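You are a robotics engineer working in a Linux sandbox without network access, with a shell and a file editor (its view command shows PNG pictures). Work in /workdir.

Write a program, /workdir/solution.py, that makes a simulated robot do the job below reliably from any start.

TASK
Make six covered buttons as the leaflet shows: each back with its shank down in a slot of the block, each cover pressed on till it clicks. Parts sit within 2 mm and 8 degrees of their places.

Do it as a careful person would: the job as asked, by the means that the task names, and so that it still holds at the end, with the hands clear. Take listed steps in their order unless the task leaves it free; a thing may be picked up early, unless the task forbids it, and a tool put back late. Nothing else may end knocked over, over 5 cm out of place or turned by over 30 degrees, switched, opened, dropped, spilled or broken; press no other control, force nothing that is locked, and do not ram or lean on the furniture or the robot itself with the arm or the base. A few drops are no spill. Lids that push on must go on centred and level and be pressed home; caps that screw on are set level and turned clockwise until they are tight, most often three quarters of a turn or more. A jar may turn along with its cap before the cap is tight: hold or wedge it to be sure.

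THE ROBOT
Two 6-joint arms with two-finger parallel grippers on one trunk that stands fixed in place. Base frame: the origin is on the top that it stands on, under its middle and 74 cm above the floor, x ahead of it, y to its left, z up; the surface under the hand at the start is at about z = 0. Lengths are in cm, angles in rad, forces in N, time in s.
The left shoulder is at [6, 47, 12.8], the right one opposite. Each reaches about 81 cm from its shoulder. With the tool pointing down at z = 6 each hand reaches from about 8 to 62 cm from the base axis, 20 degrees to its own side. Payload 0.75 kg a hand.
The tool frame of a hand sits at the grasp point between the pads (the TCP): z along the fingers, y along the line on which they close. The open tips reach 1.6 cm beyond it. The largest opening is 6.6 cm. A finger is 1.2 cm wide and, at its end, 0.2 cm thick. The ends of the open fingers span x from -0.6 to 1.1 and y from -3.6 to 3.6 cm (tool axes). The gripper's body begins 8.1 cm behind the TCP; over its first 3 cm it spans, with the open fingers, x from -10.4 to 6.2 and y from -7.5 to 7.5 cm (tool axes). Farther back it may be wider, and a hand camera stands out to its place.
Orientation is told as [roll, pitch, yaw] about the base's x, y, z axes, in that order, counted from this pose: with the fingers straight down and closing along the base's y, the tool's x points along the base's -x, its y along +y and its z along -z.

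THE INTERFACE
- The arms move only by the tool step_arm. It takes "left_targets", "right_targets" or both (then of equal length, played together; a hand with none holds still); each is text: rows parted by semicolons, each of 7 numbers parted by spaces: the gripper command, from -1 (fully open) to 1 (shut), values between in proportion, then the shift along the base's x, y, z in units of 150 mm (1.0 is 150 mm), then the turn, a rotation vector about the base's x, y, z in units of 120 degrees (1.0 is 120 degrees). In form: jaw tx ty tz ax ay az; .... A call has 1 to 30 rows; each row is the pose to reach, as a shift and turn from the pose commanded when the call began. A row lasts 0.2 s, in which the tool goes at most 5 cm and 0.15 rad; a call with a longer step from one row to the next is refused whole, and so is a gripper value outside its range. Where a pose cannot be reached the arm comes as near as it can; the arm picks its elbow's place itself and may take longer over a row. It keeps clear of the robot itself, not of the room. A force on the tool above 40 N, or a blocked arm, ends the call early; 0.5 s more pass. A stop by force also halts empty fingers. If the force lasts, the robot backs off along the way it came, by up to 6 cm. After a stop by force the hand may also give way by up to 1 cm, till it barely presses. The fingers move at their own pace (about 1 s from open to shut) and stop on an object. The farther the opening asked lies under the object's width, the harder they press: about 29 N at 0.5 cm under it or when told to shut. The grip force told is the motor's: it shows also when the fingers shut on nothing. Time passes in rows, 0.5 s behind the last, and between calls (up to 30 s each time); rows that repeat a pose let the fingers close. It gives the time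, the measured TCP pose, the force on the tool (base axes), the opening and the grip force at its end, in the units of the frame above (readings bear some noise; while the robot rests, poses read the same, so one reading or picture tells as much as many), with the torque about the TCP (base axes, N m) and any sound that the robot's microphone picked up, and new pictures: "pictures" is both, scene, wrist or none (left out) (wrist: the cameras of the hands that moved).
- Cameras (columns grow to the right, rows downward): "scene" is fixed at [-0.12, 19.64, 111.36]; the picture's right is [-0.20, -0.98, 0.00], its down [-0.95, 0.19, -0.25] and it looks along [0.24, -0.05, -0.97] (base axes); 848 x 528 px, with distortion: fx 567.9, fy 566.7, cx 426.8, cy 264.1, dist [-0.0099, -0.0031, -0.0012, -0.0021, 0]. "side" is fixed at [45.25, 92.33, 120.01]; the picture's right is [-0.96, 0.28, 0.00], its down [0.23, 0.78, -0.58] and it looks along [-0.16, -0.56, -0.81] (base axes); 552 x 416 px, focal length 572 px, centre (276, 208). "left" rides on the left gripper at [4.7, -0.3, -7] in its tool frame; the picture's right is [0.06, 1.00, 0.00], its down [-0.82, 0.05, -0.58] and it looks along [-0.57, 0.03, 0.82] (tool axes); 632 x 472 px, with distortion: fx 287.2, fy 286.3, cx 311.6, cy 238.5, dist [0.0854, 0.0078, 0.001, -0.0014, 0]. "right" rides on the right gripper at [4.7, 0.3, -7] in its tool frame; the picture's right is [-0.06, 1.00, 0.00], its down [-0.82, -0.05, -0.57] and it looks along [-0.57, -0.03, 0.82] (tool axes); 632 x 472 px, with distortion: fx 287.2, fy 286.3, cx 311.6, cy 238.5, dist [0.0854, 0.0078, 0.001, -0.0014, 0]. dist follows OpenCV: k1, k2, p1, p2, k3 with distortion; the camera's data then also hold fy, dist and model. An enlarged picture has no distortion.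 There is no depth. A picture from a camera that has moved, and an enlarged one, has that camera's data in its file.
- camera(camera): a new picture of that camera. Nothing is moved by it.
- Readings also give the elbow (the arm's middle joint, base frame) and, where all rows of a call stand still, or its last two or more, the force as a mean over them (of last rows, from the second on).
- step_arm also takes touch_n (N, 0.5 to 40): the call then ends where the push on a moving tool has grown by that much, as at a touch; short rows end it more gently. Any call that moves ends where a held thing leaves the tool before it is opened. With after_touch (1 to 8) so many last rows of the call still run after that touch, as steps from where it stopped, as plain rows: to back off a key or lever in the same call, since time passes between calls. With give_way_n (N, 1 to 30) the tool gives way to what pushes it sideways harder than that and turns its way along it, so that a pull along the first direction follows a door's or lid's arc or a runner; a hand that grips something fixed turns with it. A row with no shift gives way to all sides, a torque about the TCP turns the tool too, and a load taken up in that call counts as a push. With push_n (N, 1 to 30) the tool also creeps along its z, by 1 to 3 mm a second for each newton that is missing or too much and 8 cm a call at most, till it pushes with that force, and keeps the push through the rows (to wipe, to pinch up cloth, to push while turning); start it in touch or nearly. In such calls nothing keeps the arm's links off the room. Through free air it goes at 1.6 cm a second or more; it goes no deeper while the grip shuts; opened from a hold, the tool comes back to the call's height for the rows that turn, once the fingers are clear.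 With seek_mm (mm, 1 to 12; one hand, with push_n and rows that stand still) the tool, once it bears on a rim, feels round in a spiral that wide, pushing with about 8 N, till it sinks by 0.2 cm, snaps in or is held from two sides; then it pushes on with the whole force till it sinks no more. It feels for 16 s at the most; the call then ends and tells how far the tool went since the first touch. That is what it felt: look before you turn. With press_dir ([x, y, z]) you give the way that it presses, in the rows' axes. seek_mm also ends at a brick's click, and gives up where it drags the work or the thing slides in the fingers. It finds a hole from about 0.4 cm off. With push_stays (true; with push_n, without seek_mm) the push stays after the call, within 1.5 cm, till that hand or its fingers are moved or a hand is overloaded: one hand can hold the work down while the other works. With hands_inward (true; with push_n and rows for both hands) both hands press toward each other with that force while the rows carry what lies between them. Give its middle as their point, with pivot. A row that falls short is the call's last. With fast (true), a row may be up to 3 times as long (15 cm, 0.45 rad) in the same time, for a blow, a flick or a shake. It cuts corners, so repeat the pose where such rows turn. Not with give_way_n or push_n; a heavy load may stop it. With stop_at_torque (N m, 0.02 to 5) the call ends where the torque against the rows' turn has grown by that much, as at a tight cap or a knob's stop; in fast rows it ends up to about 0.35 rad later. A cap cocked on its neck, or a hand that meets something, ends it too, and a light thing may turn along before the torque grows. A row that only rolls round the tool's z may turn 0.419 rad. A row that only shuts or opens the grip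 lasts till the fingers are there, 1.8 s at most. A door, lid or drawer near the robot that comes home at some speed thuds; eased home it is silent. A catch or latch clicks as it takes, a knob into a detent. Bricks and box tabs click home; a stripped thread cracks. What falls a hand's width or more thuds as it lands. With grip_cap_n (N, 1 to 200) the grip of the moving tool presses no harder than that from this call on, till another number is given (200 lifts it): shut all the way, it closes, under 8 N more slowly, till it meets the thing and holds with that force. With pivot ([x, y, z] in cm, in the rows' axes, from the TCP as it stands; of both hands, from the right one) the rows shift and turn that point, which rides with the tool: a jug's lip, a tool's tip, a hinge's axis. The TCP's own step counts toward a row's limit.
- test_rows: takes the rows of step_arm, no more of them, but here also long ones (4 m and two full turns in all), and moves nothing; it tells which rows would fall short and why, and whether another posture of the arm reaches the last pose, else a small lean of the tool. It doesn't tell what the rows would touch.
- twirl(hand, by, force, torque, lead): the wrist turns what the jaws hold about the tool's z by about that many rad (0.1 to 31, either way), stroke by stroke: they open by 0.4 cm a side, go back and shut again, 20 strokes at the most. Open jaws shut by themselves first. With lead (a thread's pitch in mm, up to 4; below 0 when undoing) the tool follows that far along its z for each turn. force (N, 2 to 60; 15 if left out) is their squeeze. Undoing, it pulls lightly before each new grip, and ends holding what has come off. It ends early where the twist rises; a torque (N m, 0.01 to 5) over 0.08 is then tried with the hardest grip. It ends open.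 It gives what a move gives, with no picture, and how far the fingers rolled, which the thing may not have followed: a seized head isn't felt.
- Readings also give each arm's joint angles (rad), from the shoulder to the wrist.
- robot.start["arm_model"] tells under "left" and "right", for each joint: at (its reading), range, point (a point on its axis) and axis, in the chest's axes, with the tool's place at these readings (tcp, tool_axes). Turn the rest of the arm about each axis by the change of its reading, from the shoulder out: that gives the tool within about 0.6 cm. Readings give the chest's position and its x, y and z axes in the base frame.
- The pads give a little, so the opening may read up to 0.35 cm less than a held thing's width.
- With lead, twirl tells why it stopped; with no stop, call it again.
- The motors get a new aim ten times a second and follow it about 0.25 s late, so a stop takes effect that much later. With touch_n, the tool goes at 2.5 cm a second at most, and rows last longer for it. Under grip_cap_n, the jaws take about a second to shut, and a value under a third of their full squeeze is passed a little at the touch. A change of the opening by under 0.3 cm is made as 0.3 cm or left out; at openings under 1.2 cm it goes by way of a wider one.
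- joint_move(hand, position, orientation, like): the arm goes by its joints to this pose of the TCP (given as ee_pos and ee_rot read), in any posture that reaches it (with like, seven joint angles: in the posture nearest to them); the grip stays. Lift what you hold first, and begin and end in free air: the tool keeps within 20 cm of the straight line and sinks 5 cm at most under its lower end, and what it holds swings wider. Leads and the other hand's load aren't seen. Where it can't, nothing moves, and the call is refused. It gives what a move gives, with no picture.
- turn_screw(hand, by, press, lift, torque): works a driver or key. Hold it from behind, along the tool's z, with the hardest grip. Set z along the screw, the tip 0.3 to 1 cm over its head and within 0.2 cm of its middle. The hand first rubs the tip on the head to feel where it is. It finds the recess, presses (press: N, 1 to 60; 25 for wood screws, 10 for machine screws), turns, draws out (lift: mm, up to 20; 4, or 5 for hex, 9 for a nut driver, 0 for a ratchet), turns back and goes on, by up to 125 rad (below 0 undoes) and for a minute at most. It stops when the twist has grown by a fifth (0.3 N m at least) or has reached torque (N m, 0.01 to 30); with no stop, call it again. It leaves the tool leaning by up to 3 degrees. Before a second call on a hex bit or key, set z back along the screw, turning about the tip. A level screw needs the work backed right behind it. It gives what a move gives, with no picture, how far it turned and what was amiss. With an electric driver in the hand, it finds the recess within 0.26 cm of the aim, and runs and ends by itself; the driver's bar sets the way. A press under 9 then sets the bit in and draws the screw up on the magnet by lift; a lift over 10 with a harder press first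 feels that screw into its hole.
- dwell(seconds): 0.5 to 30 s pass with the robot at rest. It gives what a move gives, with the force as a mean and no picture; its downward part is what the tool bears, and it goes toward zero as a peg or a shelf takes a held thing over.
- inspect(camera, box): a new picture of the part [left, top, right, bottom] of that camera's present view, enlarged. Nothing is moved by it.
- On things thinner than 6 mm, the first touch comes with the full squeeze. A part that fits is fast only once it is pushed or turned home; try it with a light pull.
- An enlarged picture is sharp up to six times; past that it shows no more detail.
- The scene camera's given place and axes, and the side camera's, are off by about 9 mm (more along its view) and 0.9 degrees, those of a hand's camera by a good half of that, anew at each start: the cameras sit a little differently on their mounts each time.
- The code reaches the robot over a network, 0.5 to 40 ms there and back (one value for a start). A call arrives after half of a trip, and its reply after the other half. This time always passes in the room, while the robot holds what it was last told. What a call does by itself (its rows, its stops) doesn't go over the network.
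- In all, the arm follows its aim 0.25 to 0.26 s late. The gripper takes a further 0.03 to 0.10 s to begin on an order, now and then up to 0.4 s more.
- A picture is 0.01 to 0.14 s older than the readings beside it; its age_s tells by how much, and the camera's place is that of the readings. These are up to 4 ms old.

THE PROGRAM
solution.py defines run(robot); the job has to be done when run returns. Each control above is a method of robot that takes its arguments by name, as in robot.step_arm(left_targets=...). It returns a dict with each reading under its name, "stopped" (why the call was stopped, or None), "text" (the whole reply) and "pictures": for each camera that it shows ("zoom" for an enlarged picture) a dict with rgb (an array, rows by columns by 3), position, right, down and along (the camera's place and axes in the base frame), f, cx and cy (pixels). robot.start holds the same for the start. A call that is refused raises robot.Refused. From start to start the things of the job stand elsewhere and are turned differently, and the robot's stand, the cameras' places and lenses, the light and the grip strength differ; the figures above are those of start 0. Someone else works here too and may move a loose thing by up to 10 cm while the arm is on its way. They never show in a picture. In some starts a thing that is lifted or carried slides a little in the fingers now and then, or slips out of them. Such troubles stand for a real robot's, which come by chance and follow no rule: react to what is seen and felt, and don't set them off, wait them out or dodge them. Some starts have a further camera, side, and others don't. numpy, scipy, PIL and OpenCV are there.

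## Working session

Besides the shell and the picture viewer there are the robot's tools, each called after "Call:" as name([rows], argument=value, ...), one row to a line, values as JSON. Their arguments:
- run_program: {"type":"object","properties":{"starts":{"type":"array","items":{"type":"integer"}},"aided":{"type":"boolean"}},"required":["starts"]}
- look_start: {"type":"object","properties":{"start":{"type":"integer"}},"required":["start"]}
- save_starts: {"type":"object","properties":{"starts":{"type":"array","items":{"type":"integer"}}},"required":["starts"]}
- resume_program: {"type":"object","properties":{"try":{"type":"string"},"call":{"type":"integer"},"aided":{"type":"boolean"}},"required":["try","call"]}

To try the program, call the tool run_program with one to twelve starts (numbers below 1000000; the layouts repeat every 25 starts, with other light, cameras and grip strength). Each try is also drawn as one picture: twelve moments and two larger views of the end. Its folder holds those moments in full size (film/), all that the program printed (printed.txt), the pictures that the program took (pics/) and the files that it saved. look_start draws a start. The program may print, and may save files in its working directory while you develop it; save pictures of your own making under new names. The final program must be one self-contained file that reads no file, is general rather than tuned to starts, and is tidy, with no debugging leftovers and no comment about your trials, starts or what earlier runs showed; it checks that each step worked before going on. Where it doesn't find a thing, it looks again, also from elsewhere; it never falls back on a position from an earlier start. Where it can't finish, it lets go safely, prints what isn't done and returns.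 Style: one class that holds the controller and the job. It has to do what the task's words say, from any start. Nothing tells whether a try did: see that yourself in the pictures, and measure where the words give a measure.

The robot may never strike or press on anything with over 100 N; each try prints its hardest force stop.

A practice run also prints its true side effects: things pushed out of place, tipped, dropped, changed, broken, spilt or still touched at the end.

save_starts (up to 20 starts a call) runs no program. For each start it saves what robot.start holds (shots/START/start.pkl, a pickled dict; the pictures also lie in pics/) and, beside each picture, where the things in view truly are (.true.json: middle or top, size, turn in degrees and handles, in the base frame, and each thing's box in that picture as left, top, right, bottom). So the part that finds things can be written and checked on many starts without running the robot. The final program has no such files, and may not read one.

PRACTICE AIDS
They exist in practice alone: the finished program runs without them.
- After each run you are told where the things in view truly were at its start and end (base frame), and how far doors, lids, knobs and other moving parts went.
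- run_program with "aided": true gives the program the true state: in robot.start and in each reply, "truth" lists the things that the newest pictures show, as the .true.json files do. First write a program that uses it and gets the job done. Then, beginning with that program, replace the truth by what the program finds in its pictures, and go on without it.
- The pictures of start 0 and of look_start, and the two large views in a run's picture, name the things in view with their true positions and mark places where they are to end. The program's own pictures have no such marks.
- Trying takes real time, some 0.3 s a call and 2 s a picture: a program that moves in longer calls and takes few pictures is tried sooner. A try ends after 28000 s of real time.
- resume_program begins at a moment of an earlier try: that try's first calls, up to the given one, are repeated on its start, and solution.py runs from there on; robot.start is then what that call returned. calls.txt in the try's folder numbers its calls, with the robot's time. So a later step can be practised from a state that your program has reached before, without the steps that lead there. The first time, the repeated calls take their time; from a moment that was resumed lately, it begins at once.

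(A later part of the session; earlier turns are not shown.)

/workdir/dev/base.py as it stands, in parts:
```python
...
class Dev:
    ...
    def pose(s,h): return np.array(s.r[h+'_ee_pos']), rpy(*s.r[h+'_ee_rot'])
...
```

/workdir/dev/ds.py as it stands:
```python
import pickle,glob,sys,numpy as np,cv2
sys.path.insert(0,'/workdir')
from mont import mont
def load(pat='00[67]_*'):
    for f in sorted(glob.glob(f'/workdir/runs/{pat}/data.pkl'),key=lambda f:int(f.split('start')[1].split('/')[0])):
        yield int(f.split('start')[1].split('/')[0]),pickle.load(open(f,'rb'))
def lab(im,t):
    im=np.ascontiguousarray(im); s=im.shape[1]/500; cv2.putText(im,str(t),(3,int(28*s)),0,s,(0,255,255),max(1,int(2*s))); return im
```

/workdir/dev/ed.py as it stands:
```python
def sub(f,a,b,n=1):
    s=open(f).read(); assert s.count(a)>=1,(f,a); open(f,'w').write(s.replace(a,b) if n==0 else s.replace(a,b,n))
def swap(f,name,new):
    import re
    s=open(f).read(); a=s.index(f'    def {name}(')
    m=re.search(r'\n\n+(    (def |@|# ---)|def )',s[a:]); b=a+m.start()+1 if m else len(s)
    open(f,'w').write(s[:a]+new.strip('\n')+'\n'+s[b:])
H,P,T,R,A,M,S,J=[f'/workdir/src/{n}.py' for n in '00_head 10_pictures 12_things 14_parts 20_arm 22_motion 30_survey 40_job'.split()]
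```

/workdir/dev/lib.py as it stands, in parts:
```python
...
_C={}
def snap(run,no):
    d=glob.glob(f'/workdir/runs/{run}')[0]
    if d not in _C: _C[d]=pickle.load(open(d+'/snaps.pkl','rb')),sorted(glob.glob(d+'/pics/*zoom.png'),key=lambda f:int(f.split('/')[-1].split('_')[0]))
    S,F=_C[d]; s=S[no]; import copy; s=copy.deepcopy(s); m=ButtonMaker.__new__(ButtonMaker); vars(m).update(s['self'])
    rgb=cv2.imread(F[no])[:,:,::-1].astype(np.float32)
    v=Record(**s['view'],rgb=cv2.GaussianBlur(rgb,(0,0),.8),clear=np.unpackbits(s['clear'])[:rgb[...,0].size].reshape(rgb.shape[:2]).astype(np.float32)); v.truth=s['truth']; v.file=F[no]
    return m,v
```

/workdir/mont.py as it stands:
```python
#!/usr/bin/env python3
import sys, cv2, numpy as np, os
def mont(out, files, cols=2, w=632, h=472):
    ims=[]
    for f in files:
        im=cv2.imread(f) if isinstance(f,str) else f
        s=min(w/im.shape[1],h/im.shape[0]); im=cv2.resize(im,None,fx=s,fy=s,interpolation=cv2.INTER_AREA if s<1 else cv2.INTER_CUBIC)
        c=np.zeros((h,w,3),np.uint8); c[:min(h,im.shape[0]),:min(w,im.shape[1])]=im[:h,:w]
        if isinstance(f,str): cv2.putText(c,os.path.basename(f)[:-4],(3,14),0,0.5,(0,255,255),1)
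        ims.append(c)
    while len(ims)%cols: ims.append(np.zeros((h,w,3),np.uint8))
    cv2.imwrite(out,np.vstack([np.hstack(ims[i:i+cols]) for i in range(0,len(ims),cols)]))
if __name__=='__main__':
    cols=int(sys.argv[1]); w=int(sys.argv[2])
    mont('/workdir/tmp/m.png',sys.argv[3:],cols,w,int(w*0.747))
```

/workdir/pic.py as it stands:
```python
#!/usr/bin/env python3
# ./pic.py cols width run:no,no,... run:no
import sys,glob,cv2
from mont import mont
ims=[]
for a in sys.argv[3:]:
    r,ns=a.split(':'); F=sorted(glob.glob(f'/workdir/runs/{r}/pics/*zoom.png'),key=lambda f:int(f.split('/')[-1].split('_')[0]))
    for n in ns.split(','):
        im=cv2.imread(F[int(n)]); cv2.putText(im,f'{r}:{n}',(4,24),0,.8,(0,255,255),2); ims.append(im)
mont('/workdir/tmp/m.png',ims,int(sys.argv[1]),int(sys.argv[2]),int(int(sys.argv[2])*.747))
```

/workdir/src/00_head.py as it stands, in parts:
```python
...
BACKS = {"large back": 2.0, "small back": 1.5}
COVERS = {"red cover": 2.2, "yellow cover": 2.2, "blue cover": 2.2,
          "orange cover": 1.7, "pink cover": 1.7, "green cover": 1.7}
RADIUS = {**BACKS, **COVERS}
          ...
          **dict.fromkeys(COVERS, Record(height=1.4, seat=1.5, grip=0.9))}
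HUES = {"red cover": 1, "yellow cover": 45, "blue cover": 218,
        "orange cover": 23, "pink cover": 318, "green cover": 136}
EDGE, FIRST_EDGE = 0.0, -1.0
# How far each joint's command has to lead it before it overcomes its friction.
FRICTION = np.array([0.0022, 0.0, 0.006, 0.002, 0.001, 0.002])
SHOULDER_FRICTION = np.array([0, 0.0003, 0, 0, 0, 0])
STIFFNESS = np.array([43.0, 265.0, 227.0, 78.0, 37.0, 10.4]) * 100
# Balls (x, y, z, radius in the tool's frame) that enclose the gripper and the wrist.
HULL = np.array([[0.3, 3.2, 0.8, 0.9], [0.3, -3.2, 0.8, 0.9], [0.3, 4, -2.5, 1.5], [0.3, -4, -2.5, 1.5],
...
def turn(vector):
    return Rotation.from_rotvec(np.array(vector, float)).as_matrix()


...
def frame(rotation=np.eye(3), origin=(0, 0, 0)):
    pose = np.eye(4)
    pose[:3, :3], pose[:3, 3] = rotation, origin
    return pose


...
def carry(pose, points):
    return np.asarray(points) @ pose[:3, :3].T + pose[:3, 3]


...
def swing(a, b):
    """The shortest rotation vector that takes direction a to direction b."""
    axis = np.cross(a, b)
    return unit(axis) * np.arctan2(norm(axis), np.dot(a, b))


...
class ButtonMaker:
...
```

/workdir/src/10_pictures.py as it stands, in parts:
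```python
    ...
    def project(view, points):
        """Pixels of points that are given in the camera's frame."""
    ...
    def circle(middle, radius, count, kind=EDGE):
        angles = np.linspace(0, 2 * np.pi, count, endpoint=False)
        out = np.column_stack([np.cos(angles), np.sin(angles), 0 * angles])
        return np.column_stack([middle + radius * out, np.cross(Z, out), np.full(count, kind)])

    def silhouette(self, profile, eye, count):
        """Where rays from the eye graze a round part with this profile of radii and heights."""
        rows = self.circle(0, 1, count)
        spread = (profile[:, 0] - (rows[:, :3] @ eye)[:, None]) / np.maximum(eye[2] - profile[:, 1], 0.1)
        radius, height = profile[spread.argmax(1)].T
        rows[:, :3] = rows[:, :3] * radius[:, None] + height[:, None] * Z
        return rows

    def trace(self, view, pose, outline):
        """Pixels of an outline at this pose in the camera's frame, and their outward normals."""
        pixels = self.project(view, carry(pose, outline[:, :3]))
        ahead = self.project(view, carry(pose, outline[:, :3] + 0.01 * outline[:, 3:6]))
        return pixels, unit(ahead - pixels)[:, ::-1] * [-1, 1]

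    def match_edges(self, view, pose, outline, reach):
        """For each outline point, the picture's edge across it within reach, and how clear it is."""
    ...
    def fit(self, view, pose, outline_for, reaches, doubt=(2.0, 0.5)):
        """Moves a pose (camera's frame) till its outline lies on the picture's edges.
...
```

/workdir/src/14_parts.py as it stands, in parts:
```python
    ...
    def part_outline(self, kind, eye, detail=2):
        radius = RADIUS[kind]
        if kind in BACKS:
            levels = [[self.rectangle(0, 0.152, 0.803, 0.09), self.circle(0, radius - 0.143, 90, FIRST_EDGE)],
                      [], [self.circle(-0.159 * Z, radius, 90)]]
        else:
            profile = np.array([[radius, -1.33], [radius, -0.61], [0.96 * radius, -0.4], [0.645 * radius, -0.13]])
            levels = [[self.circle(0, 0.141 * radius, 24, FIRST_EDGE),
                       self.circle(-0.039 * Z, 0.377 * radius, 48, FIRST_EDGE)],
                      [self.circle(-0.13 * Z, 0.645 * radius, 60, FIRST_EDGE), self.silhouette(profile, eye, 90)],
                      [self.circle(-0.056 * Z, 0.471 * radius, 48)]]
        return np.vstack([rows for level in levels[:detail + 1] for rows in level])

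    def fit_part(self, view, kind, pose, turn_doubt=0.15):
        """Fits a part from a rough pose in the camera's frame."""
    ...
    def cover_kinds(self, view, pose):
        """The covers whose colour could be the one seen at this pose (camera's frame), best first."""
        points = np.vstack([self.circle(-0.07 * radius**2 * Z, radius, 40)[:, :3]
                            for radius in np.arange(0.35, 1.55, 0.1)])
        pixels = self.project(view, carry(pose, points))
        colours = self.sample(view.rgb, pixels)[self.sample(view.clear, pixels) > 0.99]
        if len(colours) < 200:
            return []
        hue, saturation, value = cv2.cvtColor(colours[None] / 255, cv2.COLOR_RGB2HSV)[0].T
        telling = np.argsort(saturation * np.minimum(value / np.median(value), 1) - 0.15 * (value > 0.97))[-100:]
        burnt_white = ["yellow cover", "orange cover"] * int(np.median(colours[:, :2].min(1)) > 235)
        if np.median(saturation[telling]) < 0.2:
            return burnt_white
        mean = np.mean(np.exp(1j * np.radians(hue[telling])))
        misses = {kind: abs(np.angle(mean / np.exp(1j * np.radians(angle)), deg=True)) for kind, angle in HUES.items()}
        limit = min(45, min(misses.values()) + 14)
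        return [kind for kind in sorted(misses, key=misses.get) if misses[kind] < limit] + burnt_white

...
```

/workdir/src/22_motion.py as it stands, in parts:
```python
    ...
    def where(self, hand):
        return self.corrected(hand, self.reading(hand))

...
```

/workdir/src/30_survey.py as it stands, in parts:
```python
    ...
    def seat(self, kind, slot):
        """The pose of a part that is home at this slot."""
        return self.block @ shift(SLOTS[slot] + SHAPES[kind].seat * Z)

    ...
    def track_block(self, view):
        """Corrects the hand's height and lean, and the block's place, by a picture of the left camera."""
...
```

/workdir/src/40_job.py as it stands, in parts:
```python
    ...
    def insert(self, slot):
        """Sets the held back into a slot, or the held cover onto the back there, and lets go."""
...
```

```bash
cd /workdir && for s in 1 7 10 19 20 21 24; do echo "== $s"; grep -B4 SETBACK runs/015_start$s/log.txt | grep -v plan_grasp | grep -v '@' | cut -c1-230; done; ./pic.py 4 480 015_start1:65 015_start7:29 015_start10:14,15,68 015_start19:24 015_start20:60 015_start21:14,15 015_start24:14 015_start5:75,76
```

```text
== 1
308   glance(right, [ 47.42 -16.     1.8 ], 8) -> (orange cover[ 44.48 -19.09   1.15]t0y-1m0.97) 
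308   pick(right, orange cover[ 47.42 -16.     1.8 ]t0y-1m0.84) SETBACK the orange cover is not where it was seen pic65 gaps 6.6 6.58
== 7
102   glance(left, [14.23  5.19  1.8 ], 8) -> () 
102   pick(left, small back[14.23  5.19  1.8 ]t0y84m0.85) SETBACK the small back is not where it was seen pic29 gaps 6.54 6.61
--
455   refit(pic95, green cover, [25.61 16.39  3.5 ]t0y0) -> [25.46 16.58  4.41]t1y0 
457   track_block(pic96) ->  [29.15  9.6   2.  ]t0y0 [ 0.    0.   -0.27] [ 0.25 -2.56 -1.37] held None
457   refit(pic96, green cover, [25.63 16.39  3.5 ]t0y0) -> [25.36 16.7   4.52]t1y0 
457  check_slot(green cover, 3) ->  TRUE [25.2, 15.8, 3.0] 0
457  do_step(green cover, 3) SETBACK the green cover is not home pic96 gaps 6.58 4.69
--
470   glance(left, [26.34 16.39  1.8 ], 8) -> () 
470   pick(left, green cover[26.34 16.39  1.8 ]t0y-3m0.83) SETBACK the green cover is not where it was seen pic105 gaps 6.58 4.69
== 10
25   glance(left, [25.04 32.9   1.8 ], 8) -> (large back[25.12 32.54  1.96]t49y4m0.85) 
27   refit(pic15, large back, [25.12 32.54  1.96]t49y4) -> None 
27   pick(left, large back[25.04 32.9   1.8 ]t0y4m0.81) SETBACK the large back is gone from under the hand pic15 gaps 5.51 6.6
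--
294   glance(right, [ 49.52 -12.84   1.8 ], 8) -> (blue cover[ 52.58 -17.46   1.44]t1y-13m0.91) 
294   pick(right, blue cover[ 49.52 -12.84   1.8 ]t0y8m0.87) SETBACK the blue cover is not where it was seen pic68 gaps 6.6 6.6
== 19
67   glance(left, [51.89 50.06  1.8 ], 8) -> (small back[57.89 43.2   1.59]t1y-10m0.85, large back[48.6  47.09  1.45]t24y113m0.75) 
67   pick(left, large back[51.89 50.06  1.8 ]t0y109m0.84) SETBACK the large back is not where it was seen pic24 gaps 6.55 6.59
== 20
265   glance(left, [22.85 -5.01  1.28], 8) -> () 
265   pick(left, blue cover[22.85 -5.01  1.28]t1y-0m0.87) SETBACK the blue cover is not where it was seen pic60 gaps 6.6 5.75
== 21
26   glance(left, [20.27 21.69  1.8 ], 8) -> (large back[20.19 21.97  1.64]t2y36m0.83) 
28   refit(pic15, large back, [20.19 21.97  1.64]t2y36) -> None 
28   pick(left, large back[20.27 21.69  1.8 ]t0y35m0.87) SETBACK the large back is gone from under the hand pic15 gaps 5.5 6.6
== 24
26   glance(left, [28.   36.99  1.8 ], 8) -> () 
26   pick(left, large back[28.   36.99  1.8 ]t0y72m0.77) SETBACK the large back is not where it was seen pic14 gaps 6.61 6.61
```

View /workdir/tmp/m.png

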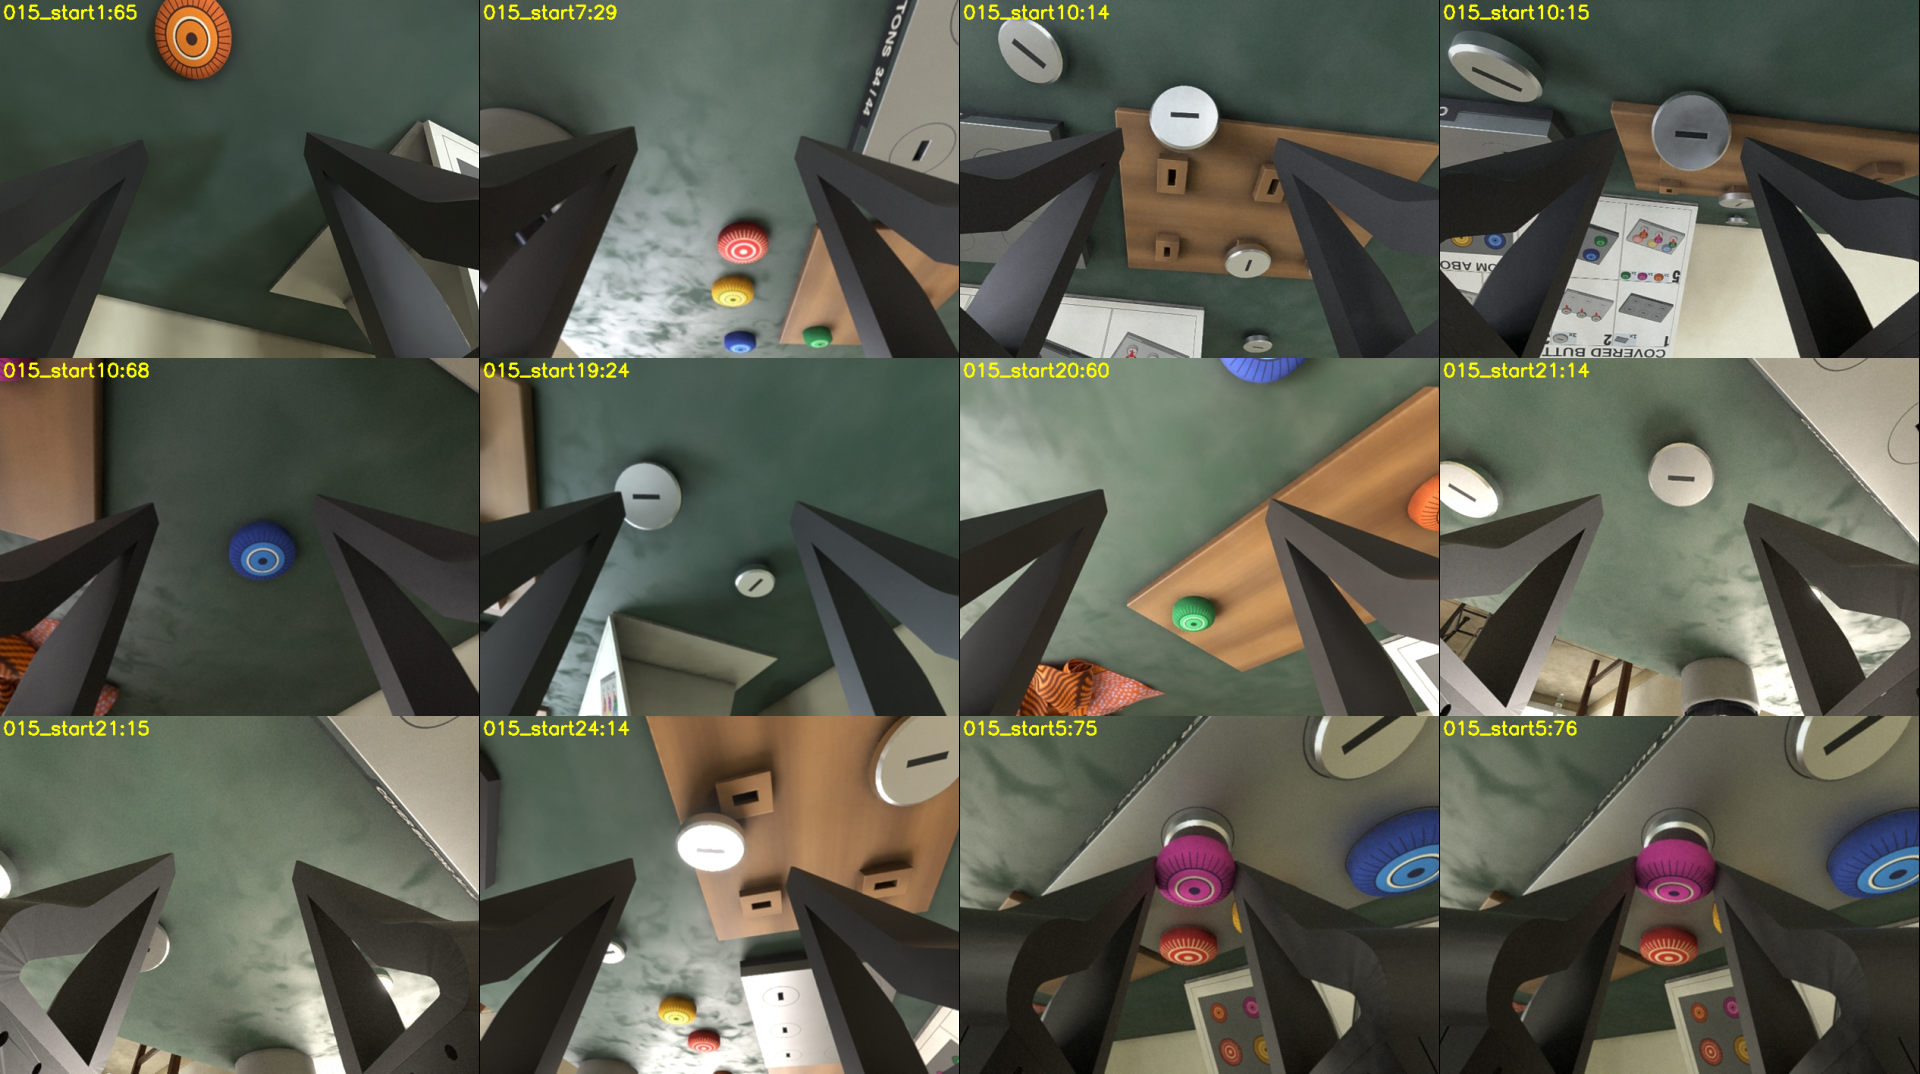

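```bash
cd /workdir && cat >> dev/lib.py <<'E'
def crop(m,v,kind,pose,size=400,ring=True,label=''):
    """pose in camera frame"""
    c=m.project(v,pose[:3,3]-0.3*pose[:3,2]); h=v.focal[0]/pose[2,3]*(RADIUS[kind]+.7); s=size/2/h
    im=cv2.warpAffine(v.rgb[:,:,::-1].copy(),np.array([[s,0,size/2-s*c[0]],[0,s,size/2-s*c[1]]]),(size,size),flags=cv2.INTER_CUBIC).clip(0,255).astype('uint8')
    if ring:
        for q in m.trace(v,pose,m.part_outline(kind,inv(pose)[:3,3]))[0][::2]: cv2.circle(im,tuple(np.round((q-c)*s+size/2).astype(int).tolist()),1,(255,0,255) if 'pink' not in kind and 'red' not in kind else (255,255,0),-1)
    cv2.putText(im,label,(3,14),0,.45,(0,255,255)); return im
E
python3 - <<'E'
import sys,re; sys.path.insert(0,'dev')
from lib import *
from collections import defaultdict
D=defaultdict(list)
for f in glob.glob('runs/015*/log.txt'):
    for l in open(f):
        g=re.search(r'check_slot\((.*), \d\) -> (\S+) TRUE \[.*, (\S+)\]',l)
        if g: D[g.group(1),g.group(3)].append(float(g.group(2)))
for k in sorted(D): print(k,len(D[k]),np.percentile(D[k],[0,25,50,75,100]))
ims=[]
for run,no,kind,slot in [(7,95,'green cover',3),(7,96,'green cover',3),(5,97,'green cover',3),(5,89,'pink cover',4),(5,90,'pink cover',4)]:
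    m,v=snap(f'015_start{run}',no); m.track_block(v)
    f=m.fit_part(v,kind,inv(v.pose)@m.seat(kind,slot)); ims.append(crop(m,v,kind,f.pose,label=f'{run}:{no} {f.share:.2f} {(v.pose@f.pose)[2,3]:.2f}'))
for no in (75,76):
    m,v=snap('015_start5',no); f=m.fit_part(v,'pink cover',inv(m.arms['left'].camera)@m.arms['left'].held.pose); ims.append(crop(m,v,'pink cover',f.pose,label=f'{f.share:.2f}'))
m,v=snap('015_start10',15); p=m.loose[0]; f=m.fit_part(v,p.kind,inv(v.pose)@p.pose); ims.append(crop(m,v,p.kind,f.pose,label=f'{f.share:.2f}'))
mont('tmp/m.png',ims,4,400,400)
E
```

```text
('blue cover', '2.8') 13 [-0.09 -0.02 -0.01  0.    0.02]
('blue cover', '3.0') 11 [0.04  0.09  0.09  0.105 0.11 ]
('green cover', '2.8') 12 [-0.19  -0.09  -0.04   0.003  0.03 ]
('green cover', '3.0') 12 [-0.06  -0.018  0.035  0.068  0.11 ]
('large back', '2.0') 36 [-0.05  -0.003  0.02   0.03   0.09 ]
('orange cover', '2.8') 12 [-0.3  -0.12 -0.1  -0.09 -0.06]
('orange cover', '3.0') 11 [-0.04  0.01  0.03  0.05  0.11]
('pink cover', '2.8') 12 [-0.18  -0.152 -0.11  -0.068  0.05 ]
('pink cover', '3.0') 12 [-0.06   0.018  0.04   0.062  0.07 ]
('red cover', '2.8') 12 [-0.12  -0.103 -0.08  -0.065 -0.01 ]
('red cover', '3.0') 12 [0.   0.02 0.04 0.06 0.11]
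('small back', '2.0') 36 [-0.08  -0.013  0.01   0.04   0.16 ]
('yellow cover', '2.8') 12 [-0.22  -0.037 -0.03  -0.02   0.   ]
('yellow cover', '3.0') 12 [0.05  0.09  0.1   0.113 0.12 ]
```

View /workdir/tmp/m.png

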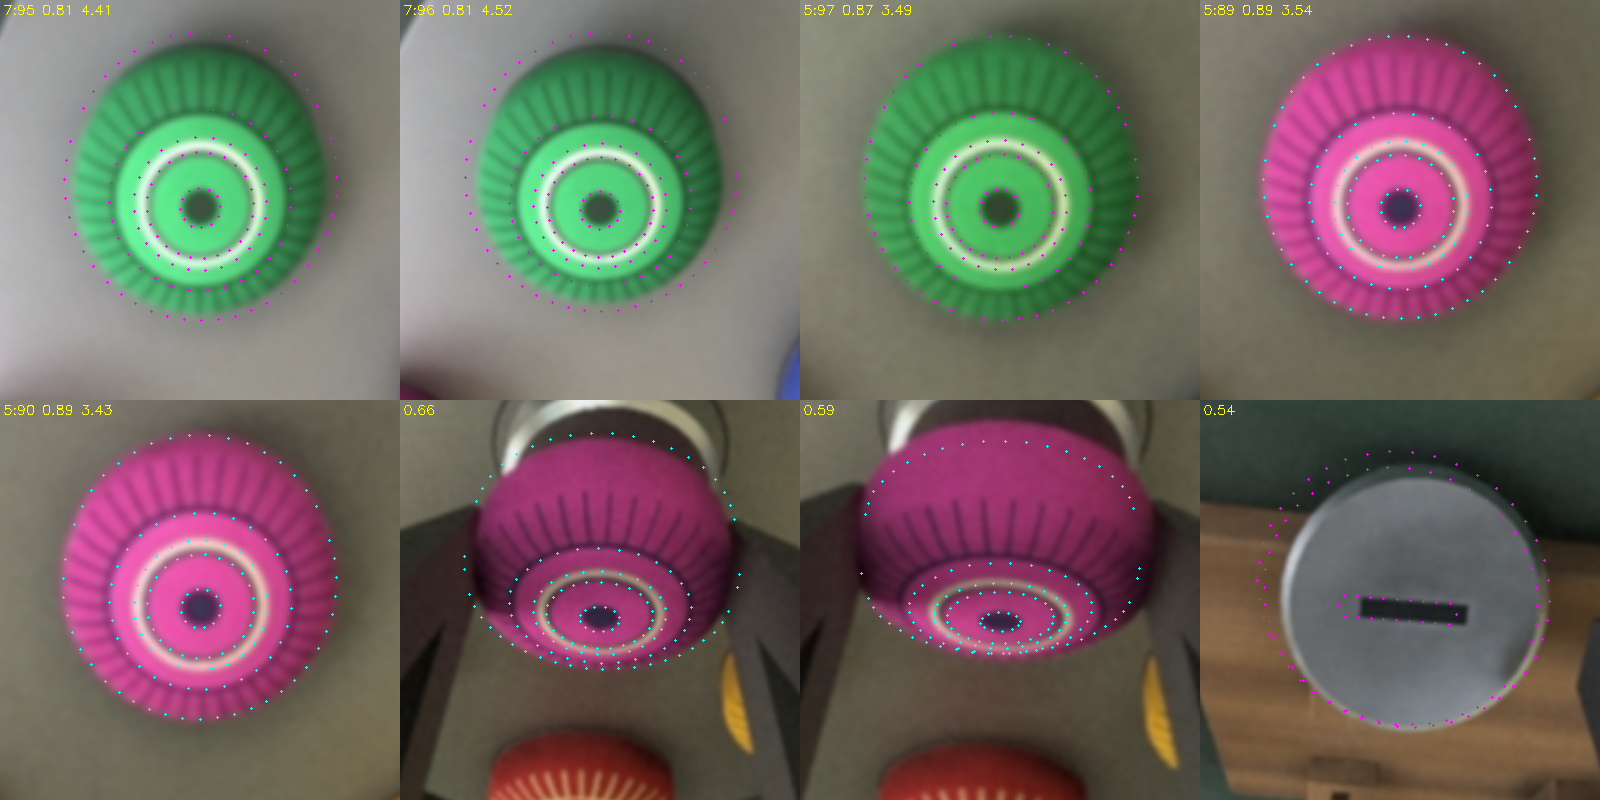

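```bash
cd /workdir && cat > dev/mkbench.py <<'E'
import re,os
from lib import *
import lib
B=[]
for pat in sys.argv[2:]:
  for d in sorted(glob.glob(f'/workdir/runs/{pat}')):
    run=d.split('/')[-1]; lib._C.clear()
    for l in open(d+'/log.txt'):
        g=re.search(r'refit\(pic(\d+), (\w+ \w+), \[([^\]]*)\]',l)
        if not g: continue
        no,kind,p=int(g.group(1)),g.group(2),np.array(g.group(3).split(),float)
        m,v=snap(run,no); arm=m.arms[v.hand]
        if arm.held: tag='held'; pose=m.where(v.hand)@arm.held.pose; ref=inv(arm.camera)
        else:
            s=[s for s in range(6) if norm(m.seat(kind,s)[:3,3]-p)<.8]
            if s:
                try: m.track_block(v)
                except Setback: continue
                tag='seat'; pose=m.seat(kind,s[0]); ref=inv(v.pose)@pose
                if kind in COVERS and s[0] not in m.pressed: tag='loose'
            else: tag='pick'; pose=min([q for q in m.loose if q.kind==kind],key=lambda q:norm(q.pose[:3,3]-p)).pose; ref=inv(v.pose)@pose
        pose=inv(v.pose)@pose; c=m.project(v,pose[:3,3]); h=v.focal[0]/pose[2,3]*4.2
        lo=np.maximum(c-h,0).astype(int); hi=(c+h).astype(int); sl=np.s_[lo[1]:hi[1],lo[0]:hi[0]]
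        w=Record(**{**vars(v),'rgb':v.rgb[sl].astype(np.float16),'clear':v.clear[sl].astype(bool),'centre':v.centre-lo,'truth':None})
        B.append(Record(id=f'{run[:3]}.{run[9:]}:{no}',tag=tag,kind=kind,pose=pose,ref=ref,view=w))
pickle.dump(B,open(sys.argv[1],'wb')); print(len(B))
E
cat >> dev/lib.py <<'E'
def bench(f='/workdir/tmp/bench.pkl',want=lambda b:True):
    for b in pickle.load(open(f,'rb')):
        if want(b):
            yield Record(**{**vars(b),'view':Record(**{**vars(b.view),'rgb':b.view.rgb.astype(np.float32),'clear':b.view.clear.astype(np.float32)})})
M0=ButtonMaker.__new__(ButtonMaker)
E
cd dev && time python3 mkbench.py ../tmp/bench.pkl '015_*' && ls -la ../tmp/bench.pkl && python3 - <<'E'
from lib import *
ims=[]
for b in bench(want=lambda b:b.id.startswith(('015.0:','015.9:')) and b.kind in COVERS and b.tag in('held',)):
    if any(i[0]==(b.id[:5],b.kind) for i in ims): continue
    f=M0.fit_part(b.view,b.kind,b.pose); ims.append(((b.id[:5],b.kind),crop(M0,b.view,b.kind,f.pose,320,label=b.id)))
mont('../tmp/m.png',[i[1] for i in ims],6,320,320)
E
```

```text
712
-rw-r--r-- 1 agent agent 307206703 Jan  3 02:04 ../tmp/bench.pkl
real	0m16.187s
user	0m15.051s
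sys	0m0.931s
```

View /workdir/tmp/m.png

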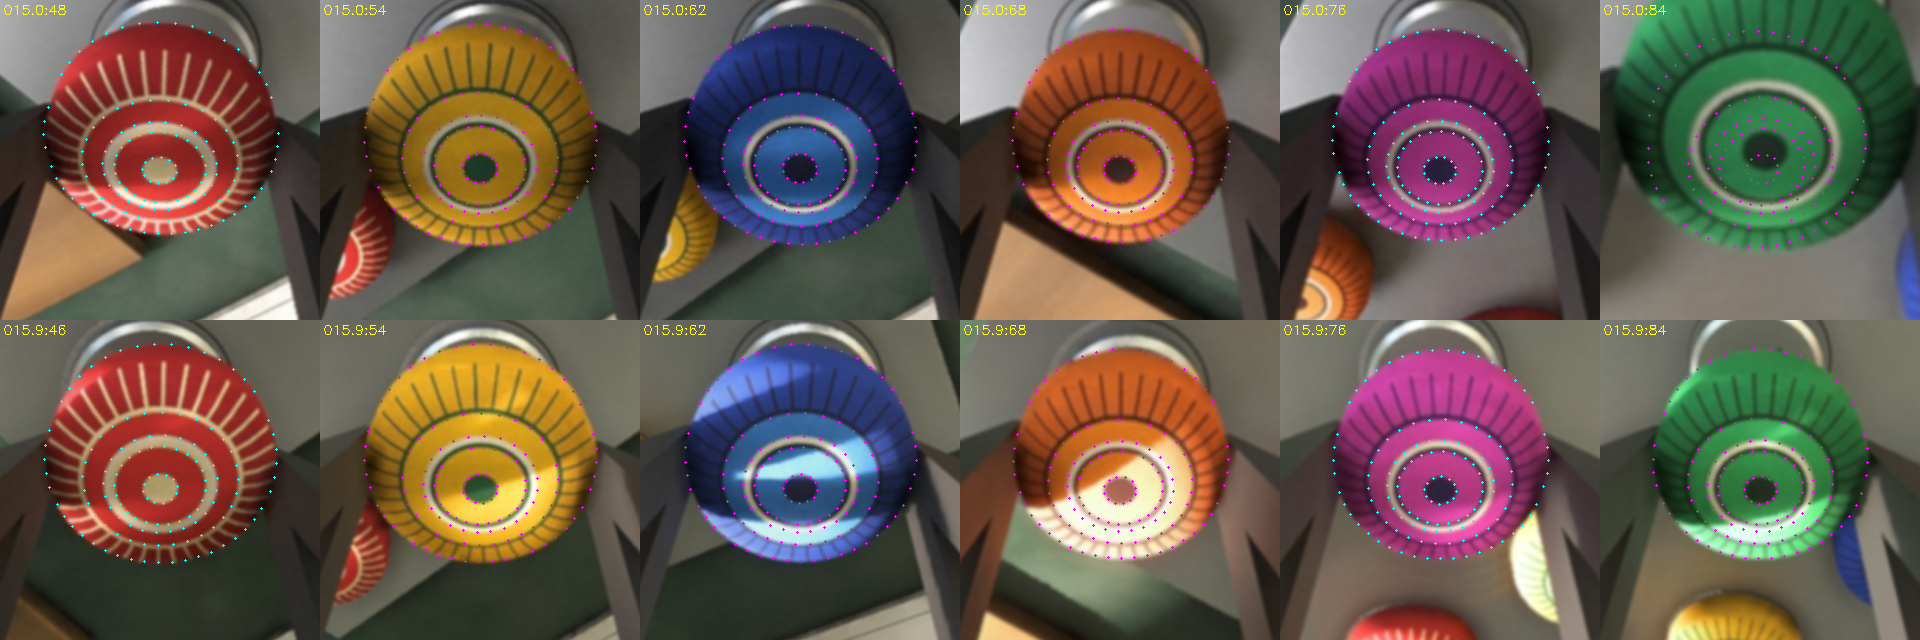

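```bash
cd /workdir/dev && cat > calcover.py <<'E'
from lib import *
m=M0
def outline(R,eye,g):
    profile=np.array([[R+g[5],-1.33+g[6]],[R+g[5],-.61+g[7]],[.96*R,-.4+g[8]],[.645*R,-.13]])
    rows=[m.circle(0,g[0]*R,24),m.circle(g[2]*Z,g[1]*R,60,.06*R),m.circle(g[4]*Z,g[3]*R,60,.035*R),m.silhouette(profile,eye,90)]
    return np.vstack(rows)
g0=np.array([.141,.435,-.02,.665,-.14,0,0,0,0])
for kind in COVERS:
    R=RADIUS[kind]; g=g0.copy()
    B=list(bench(want=lambda b:b.kind==kind and b.tag in('held','seat','pick')))
    for b in B: b.p=m.fit_part(b.view,kind,b.pose).pose if b.tag!='seat' else b.pose
    for it in range(4):
        N=np.eye(9)*100; r=np.zeros(9); sh=[]; zs=[]; grp=[]
        for b in B:
            sc=b.view.focal[0]/b.p[2,3]
            f=m.fit(b.view,b.p,lambda e:outline(R,e,g),[.2*sc,.1*sc,2,1.5],(1,.15)); b.p=f.pose
            if f.share<.6: continue
            sh.append(f.share); eye=inv(b.p)[:3,3]; o=outline(R,eye,g); e,a,w=m.match_edges(b.view,b.p,o,2)
            def res(x): 
                P=frame(turn(x[3:6])@b.p[:3,:3],b.p[:3,3]+x[:3]); return np.sum((e-m.project(b.view,carry(P,outline(R,eye,g+x[6:])[:,:3])))*a,1)
            r0=res(np.zeros(15)); Jm=np.array([(res(d)-r0)/1e-4 for d in np.eye(15)*1e-4]).T.clip(-100,100); W=w/(.25+r0**2)
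            H=Jm.T@(Jm*W[:,None]); v=-Jm.T@(W*r0); K=H[6:,:6]@inv(H[:6,:6]); N+=H[6:,6:]-K@H[:6,6:]; r+=v[6:]-K@v[:6]
            q=w*np.exp(-.5*r0**2); grp.append([q[:24].mean(),q[24:84].mean(),q[84:144].mean(),q[144:].mean()])
            if b.tag=='seat': zs.append((inv(b.ref)@b.p)[2,3])
        g+=np.linalg.solve(N,r)
    print(kind,len(sh),len(B),g,'share',np.mean(grp,0),'z',np.percentile(zs,[0,25,50,75,100]))
E
time python3 calcover.py
```

```text
red cover 52 53 [ 0.144  0.421 -0.048  0.663 -0.138 -0.005  0.004 -0.005  0.001] share [0.992 0.996 0.98  0.81 ] z [-0.043 -0.018 -0.009  0.032  0.304]
yellow cover 50 50 [ 0.137  0.441 -0.049  0.667 -0.134  0.005 -0.008 -0.022  0.006] share [0.988 0.958 0.978 0.824] z [-0.081 -0.012  0.004  0.014  0.029]
blue cover 56 58 [ 0.138  0.442 -0.049  0.672 -0.122  0.002  0.021 -0.01   0.002] share [0.978 0.969 0.965 0.782] z [0.027 0.056 0.23  0.364 0.704]
orange cover 50 53 [ 0.138  0.448 -0.051  0.676 -0.139  0.021 -0.035 -0.06   0.017] share [0.989 0.941 0.968 0.815] z [-0.183 -0.158 -0.144 -0.134 -0.105]
pink cover 60 61 [ 0.137  0.446 -0.052  0.674 -0.138  0.012 -0.042 -0.044 -0.002] share [0.987 0.972 0.954 0.803] z [-0.165 -0.109 -0.059 -0.049  0.012]
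green cover 61 62 [ 0.137  0.444 -0.049  0.671 -0.129 -0.005  0.011 -0.015 -0.02 ] share [0.984 0.963 0.945 0.763] z [-0.078  0.094  0.292  0.596  0.787]
real	0m20.802s
user	0m20.480s
sys	0m0.512s
```

```bash
cd /workdir/dev && cat > evalfit.py <<'E'
from lib import *
from collections import defaultdict
m=M0; rng=np.random.default_rng(0); D=defaultdict(list); bad=[]
fam=COVERS if sys.argv[1]=='c' else BACKS
for b in bench(want=lambda b:b.kind in fam):
    fs=[m.fit_part(b.view,b.kind,b.pose)]+[m.fit_part(b.view,b.kind,b.pose@frame(turn(rng.normal(0,.06,3)),rng.normal(0,.15,3))) for _ in range(4)]
    best=max(fs,key=lambda f:f.share); b.f=best
    D[b.kind,'best'].append(best.share)
    for f in fs:
        ok=norm((f.pose-best.pose)[:3,3])<.12 and norm(swing(f.pose[:3,2],best.pose[:3,2]))<.06
        D[b.kind,'conv'].append(ok)
        if not ok:
            D[b.kind,'wrong'].append(f.share)
            if f.share>.72: bad.append((f.share,crop(m,b.view,b.kind,f.pose,300,label=f'{b.id} {f.share:.2f}/{best.share:.2f} {norm((f.pose-best.pose)[:3,3]):.2f} {norm(swing(f.pose[:3,2],best.pose[:3,2])):.2f}')))
    if best.share<.72: bad.append((2,crop(m,b.view,b.kind,best.pose,300,label=f'{b.id} best {best.share:.2f}')))
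    q=inv(b.ref)@best.pose
    if b.tag in('seat','loose'): D[b.kind,b.tag].append(q[2,3])
    if b.tag=='held': D[b.kind,'heldy'].append(q[1,3])
for k in fam:
    print(k,'conv',np.mean(D[k,'conv']).round(2),*[f'{t} {np.percentile(D[k,t],[0,50,100]).round(2)}' for t in('best','wrong','seat','loose','heldy') if D[k,t]])
bad.sort(key=lambda x:-x[0]); print(len(bad))
if bad: mont('../tmp/m.png',[x[1] for x in bad[:12]],6,300,300)
E
python3 evalfit.py c; python3 - <<'E'
from ed import *
sub(R,'''            levels = [[self.circle(0, 0.141 * radius, 24, FIRST_EDGE),
                       self.circle(-0.039 * Z, 0.377 * radius, 48, FIRST_EDGE)],
                      [self.circle(-0.13 * Z, 0.645 * radius, 60, FIRST_EDGE), self.silhouette(profile, eye, 90)],
                      [self.circle(-0.056 * Z, 0.471 * radius, 48)]]
''','''            ring, border, border_width = radius * np.array(PRINTS[kind][1:])
            levels = [[self.circle(0, 0.139 * radius, 24), self.circle(-0.05 * Z, ring, 60, 0.06 * radius)],
                      [self.silhouette(profile, eye, 120)], [self.circle(-0.135 * Z, border, 60, border_width)]]
''')
sub(R,"misses = {kind: abs(np.angle(mean / np.exp(1j * np.radians(angle)), deg=True)) for kind, angle in HUES.items()}",
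"misses = {kind: abs(np.angle(mean / np.exp(1j * np.radians(PRINTS[kind][0])), deg=True)) for kind in COVERS}")
sub(H,'''HUES = {"red cover": 1, "yellow cover": 45, "blue cover": 218,
        "orange cover": 23, "pink cover": 318, "green cover": 136}
EDGE, FIRST_EDGE = 0.0, -1.0
''','''EDGE, FIRST_EDGE = 0.0, -1.0
# A cover's hue and, as shares of its radius, its white ring, the border of its middle and that border's width.
PRINTS = {"red cover": (1, 0.421, 0.663, 0.035), "yellow cover": (45, 0.441, 0.667, 0.035),
          "blue cover": (218, 0.441, 0.647, EDGE), "orange cover": (23, 0.442, 0.667, 0.035),
          "pink cover": (318, 0.443, 0.669, 0.035), "green cover": (136, 0.443, 0.643, EDGE)}
''')
E
echo; time python3 evalfit.py c
```

```text
red cover conv 0.86 best [0.88 0.95 0.98] wrong [0.29 0.38 0.93] seat [-0.12 -0.08 -0.03] loose [-0.    0.05  0.11] heldy [0.   0.02 0.04]
yellow cover conv 0.85 best [0.74 0.96 0.98] wrong [0.3  0.4  0.94] seat [-0.22 -0.03  0.  ] loose [0.05 0.09 0.12] heldy [-0.01  0.02  0.03]
blue cover conv 0.91 best [0.88 0.96 0.98] wrong [0.28 0.39 0.93] seat [-0.08 -0.01  0.02] loose [0.05 0.09 0.11] heldy [-0.01  0.02  0.03]
orange cover conv 0.76 best [0.82 0.93 0.97] wrong [0.32 0.44 0.82] seat [-0.14 -0.1  -0.04] loose [-0.04  0.03  0.11] heldy [-0.01  0.02  0.03]
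pink cover conv 0.7 best [0.73 0.93 0.96] wrong [0.31 0.47 0.86] seat [-0.18 -0.11  0.06] loose [-0.05  0.04  0.07] heldy [-0.01  0.01  0.02]
green cover conv 0.72 best [0.79 0.91 0.97] wrong [0.33 0.46 0.89] seat [-0.19 -0.04  0.11] loose [-0.06  0.06  1.39] heldy [0.   0.02 0.03]
45

red cover conv 0.83 best [0.71 0.97 0.98] wrong [0.24 0.41 0.96] seat [-0.06 -0.01  0.84] loose [0.07 0.11 0.73] heldy [0.   0.02 0.04]
yellow cover conv 0.62 best [0.45 0.97 0.99] wrong [0.28 0.61 0.96] seat [-0.68  0.01  0.03] loose [0.11 0.14 0.15] heldy [-0.07  0.02  0.09]
blue cover conv 0.86 best [0.45 0.98 0.99] wrong [0.23 0.39 0.77] seat [-0.08  0.    0.64] loose [0.05 0.1  0.11] heldy [-0.01  0.02  0.03]
orange cover conv 0.75 best [0.49 0.98 0.99] wrong [0.28 0.45 0.96] seat [-1.32 -0.02  0.07] loose [-1.31  0.11  0.19] heldy [-0.01  0.02  0.03]
pink cover conv 0.73 best [0.51 0.97 0.99] wrong [0.31 0.44 0.95] seat [-1.98 -0.02  0.09] loose [-0.69  0.12  0.16] heldy [-0.01  0.01  0.02]
green cover conv 0.71 best [0.49 0.97 0.99] wrong [0.29 0.45 0.98] seat [-0.16 -0.    0.48] loose [-0.01  0.11  1.17] heldy [0.   0.02 0.03]
84
real	0m25.215s
user	0m25.157s
sys	0m0.240s
```

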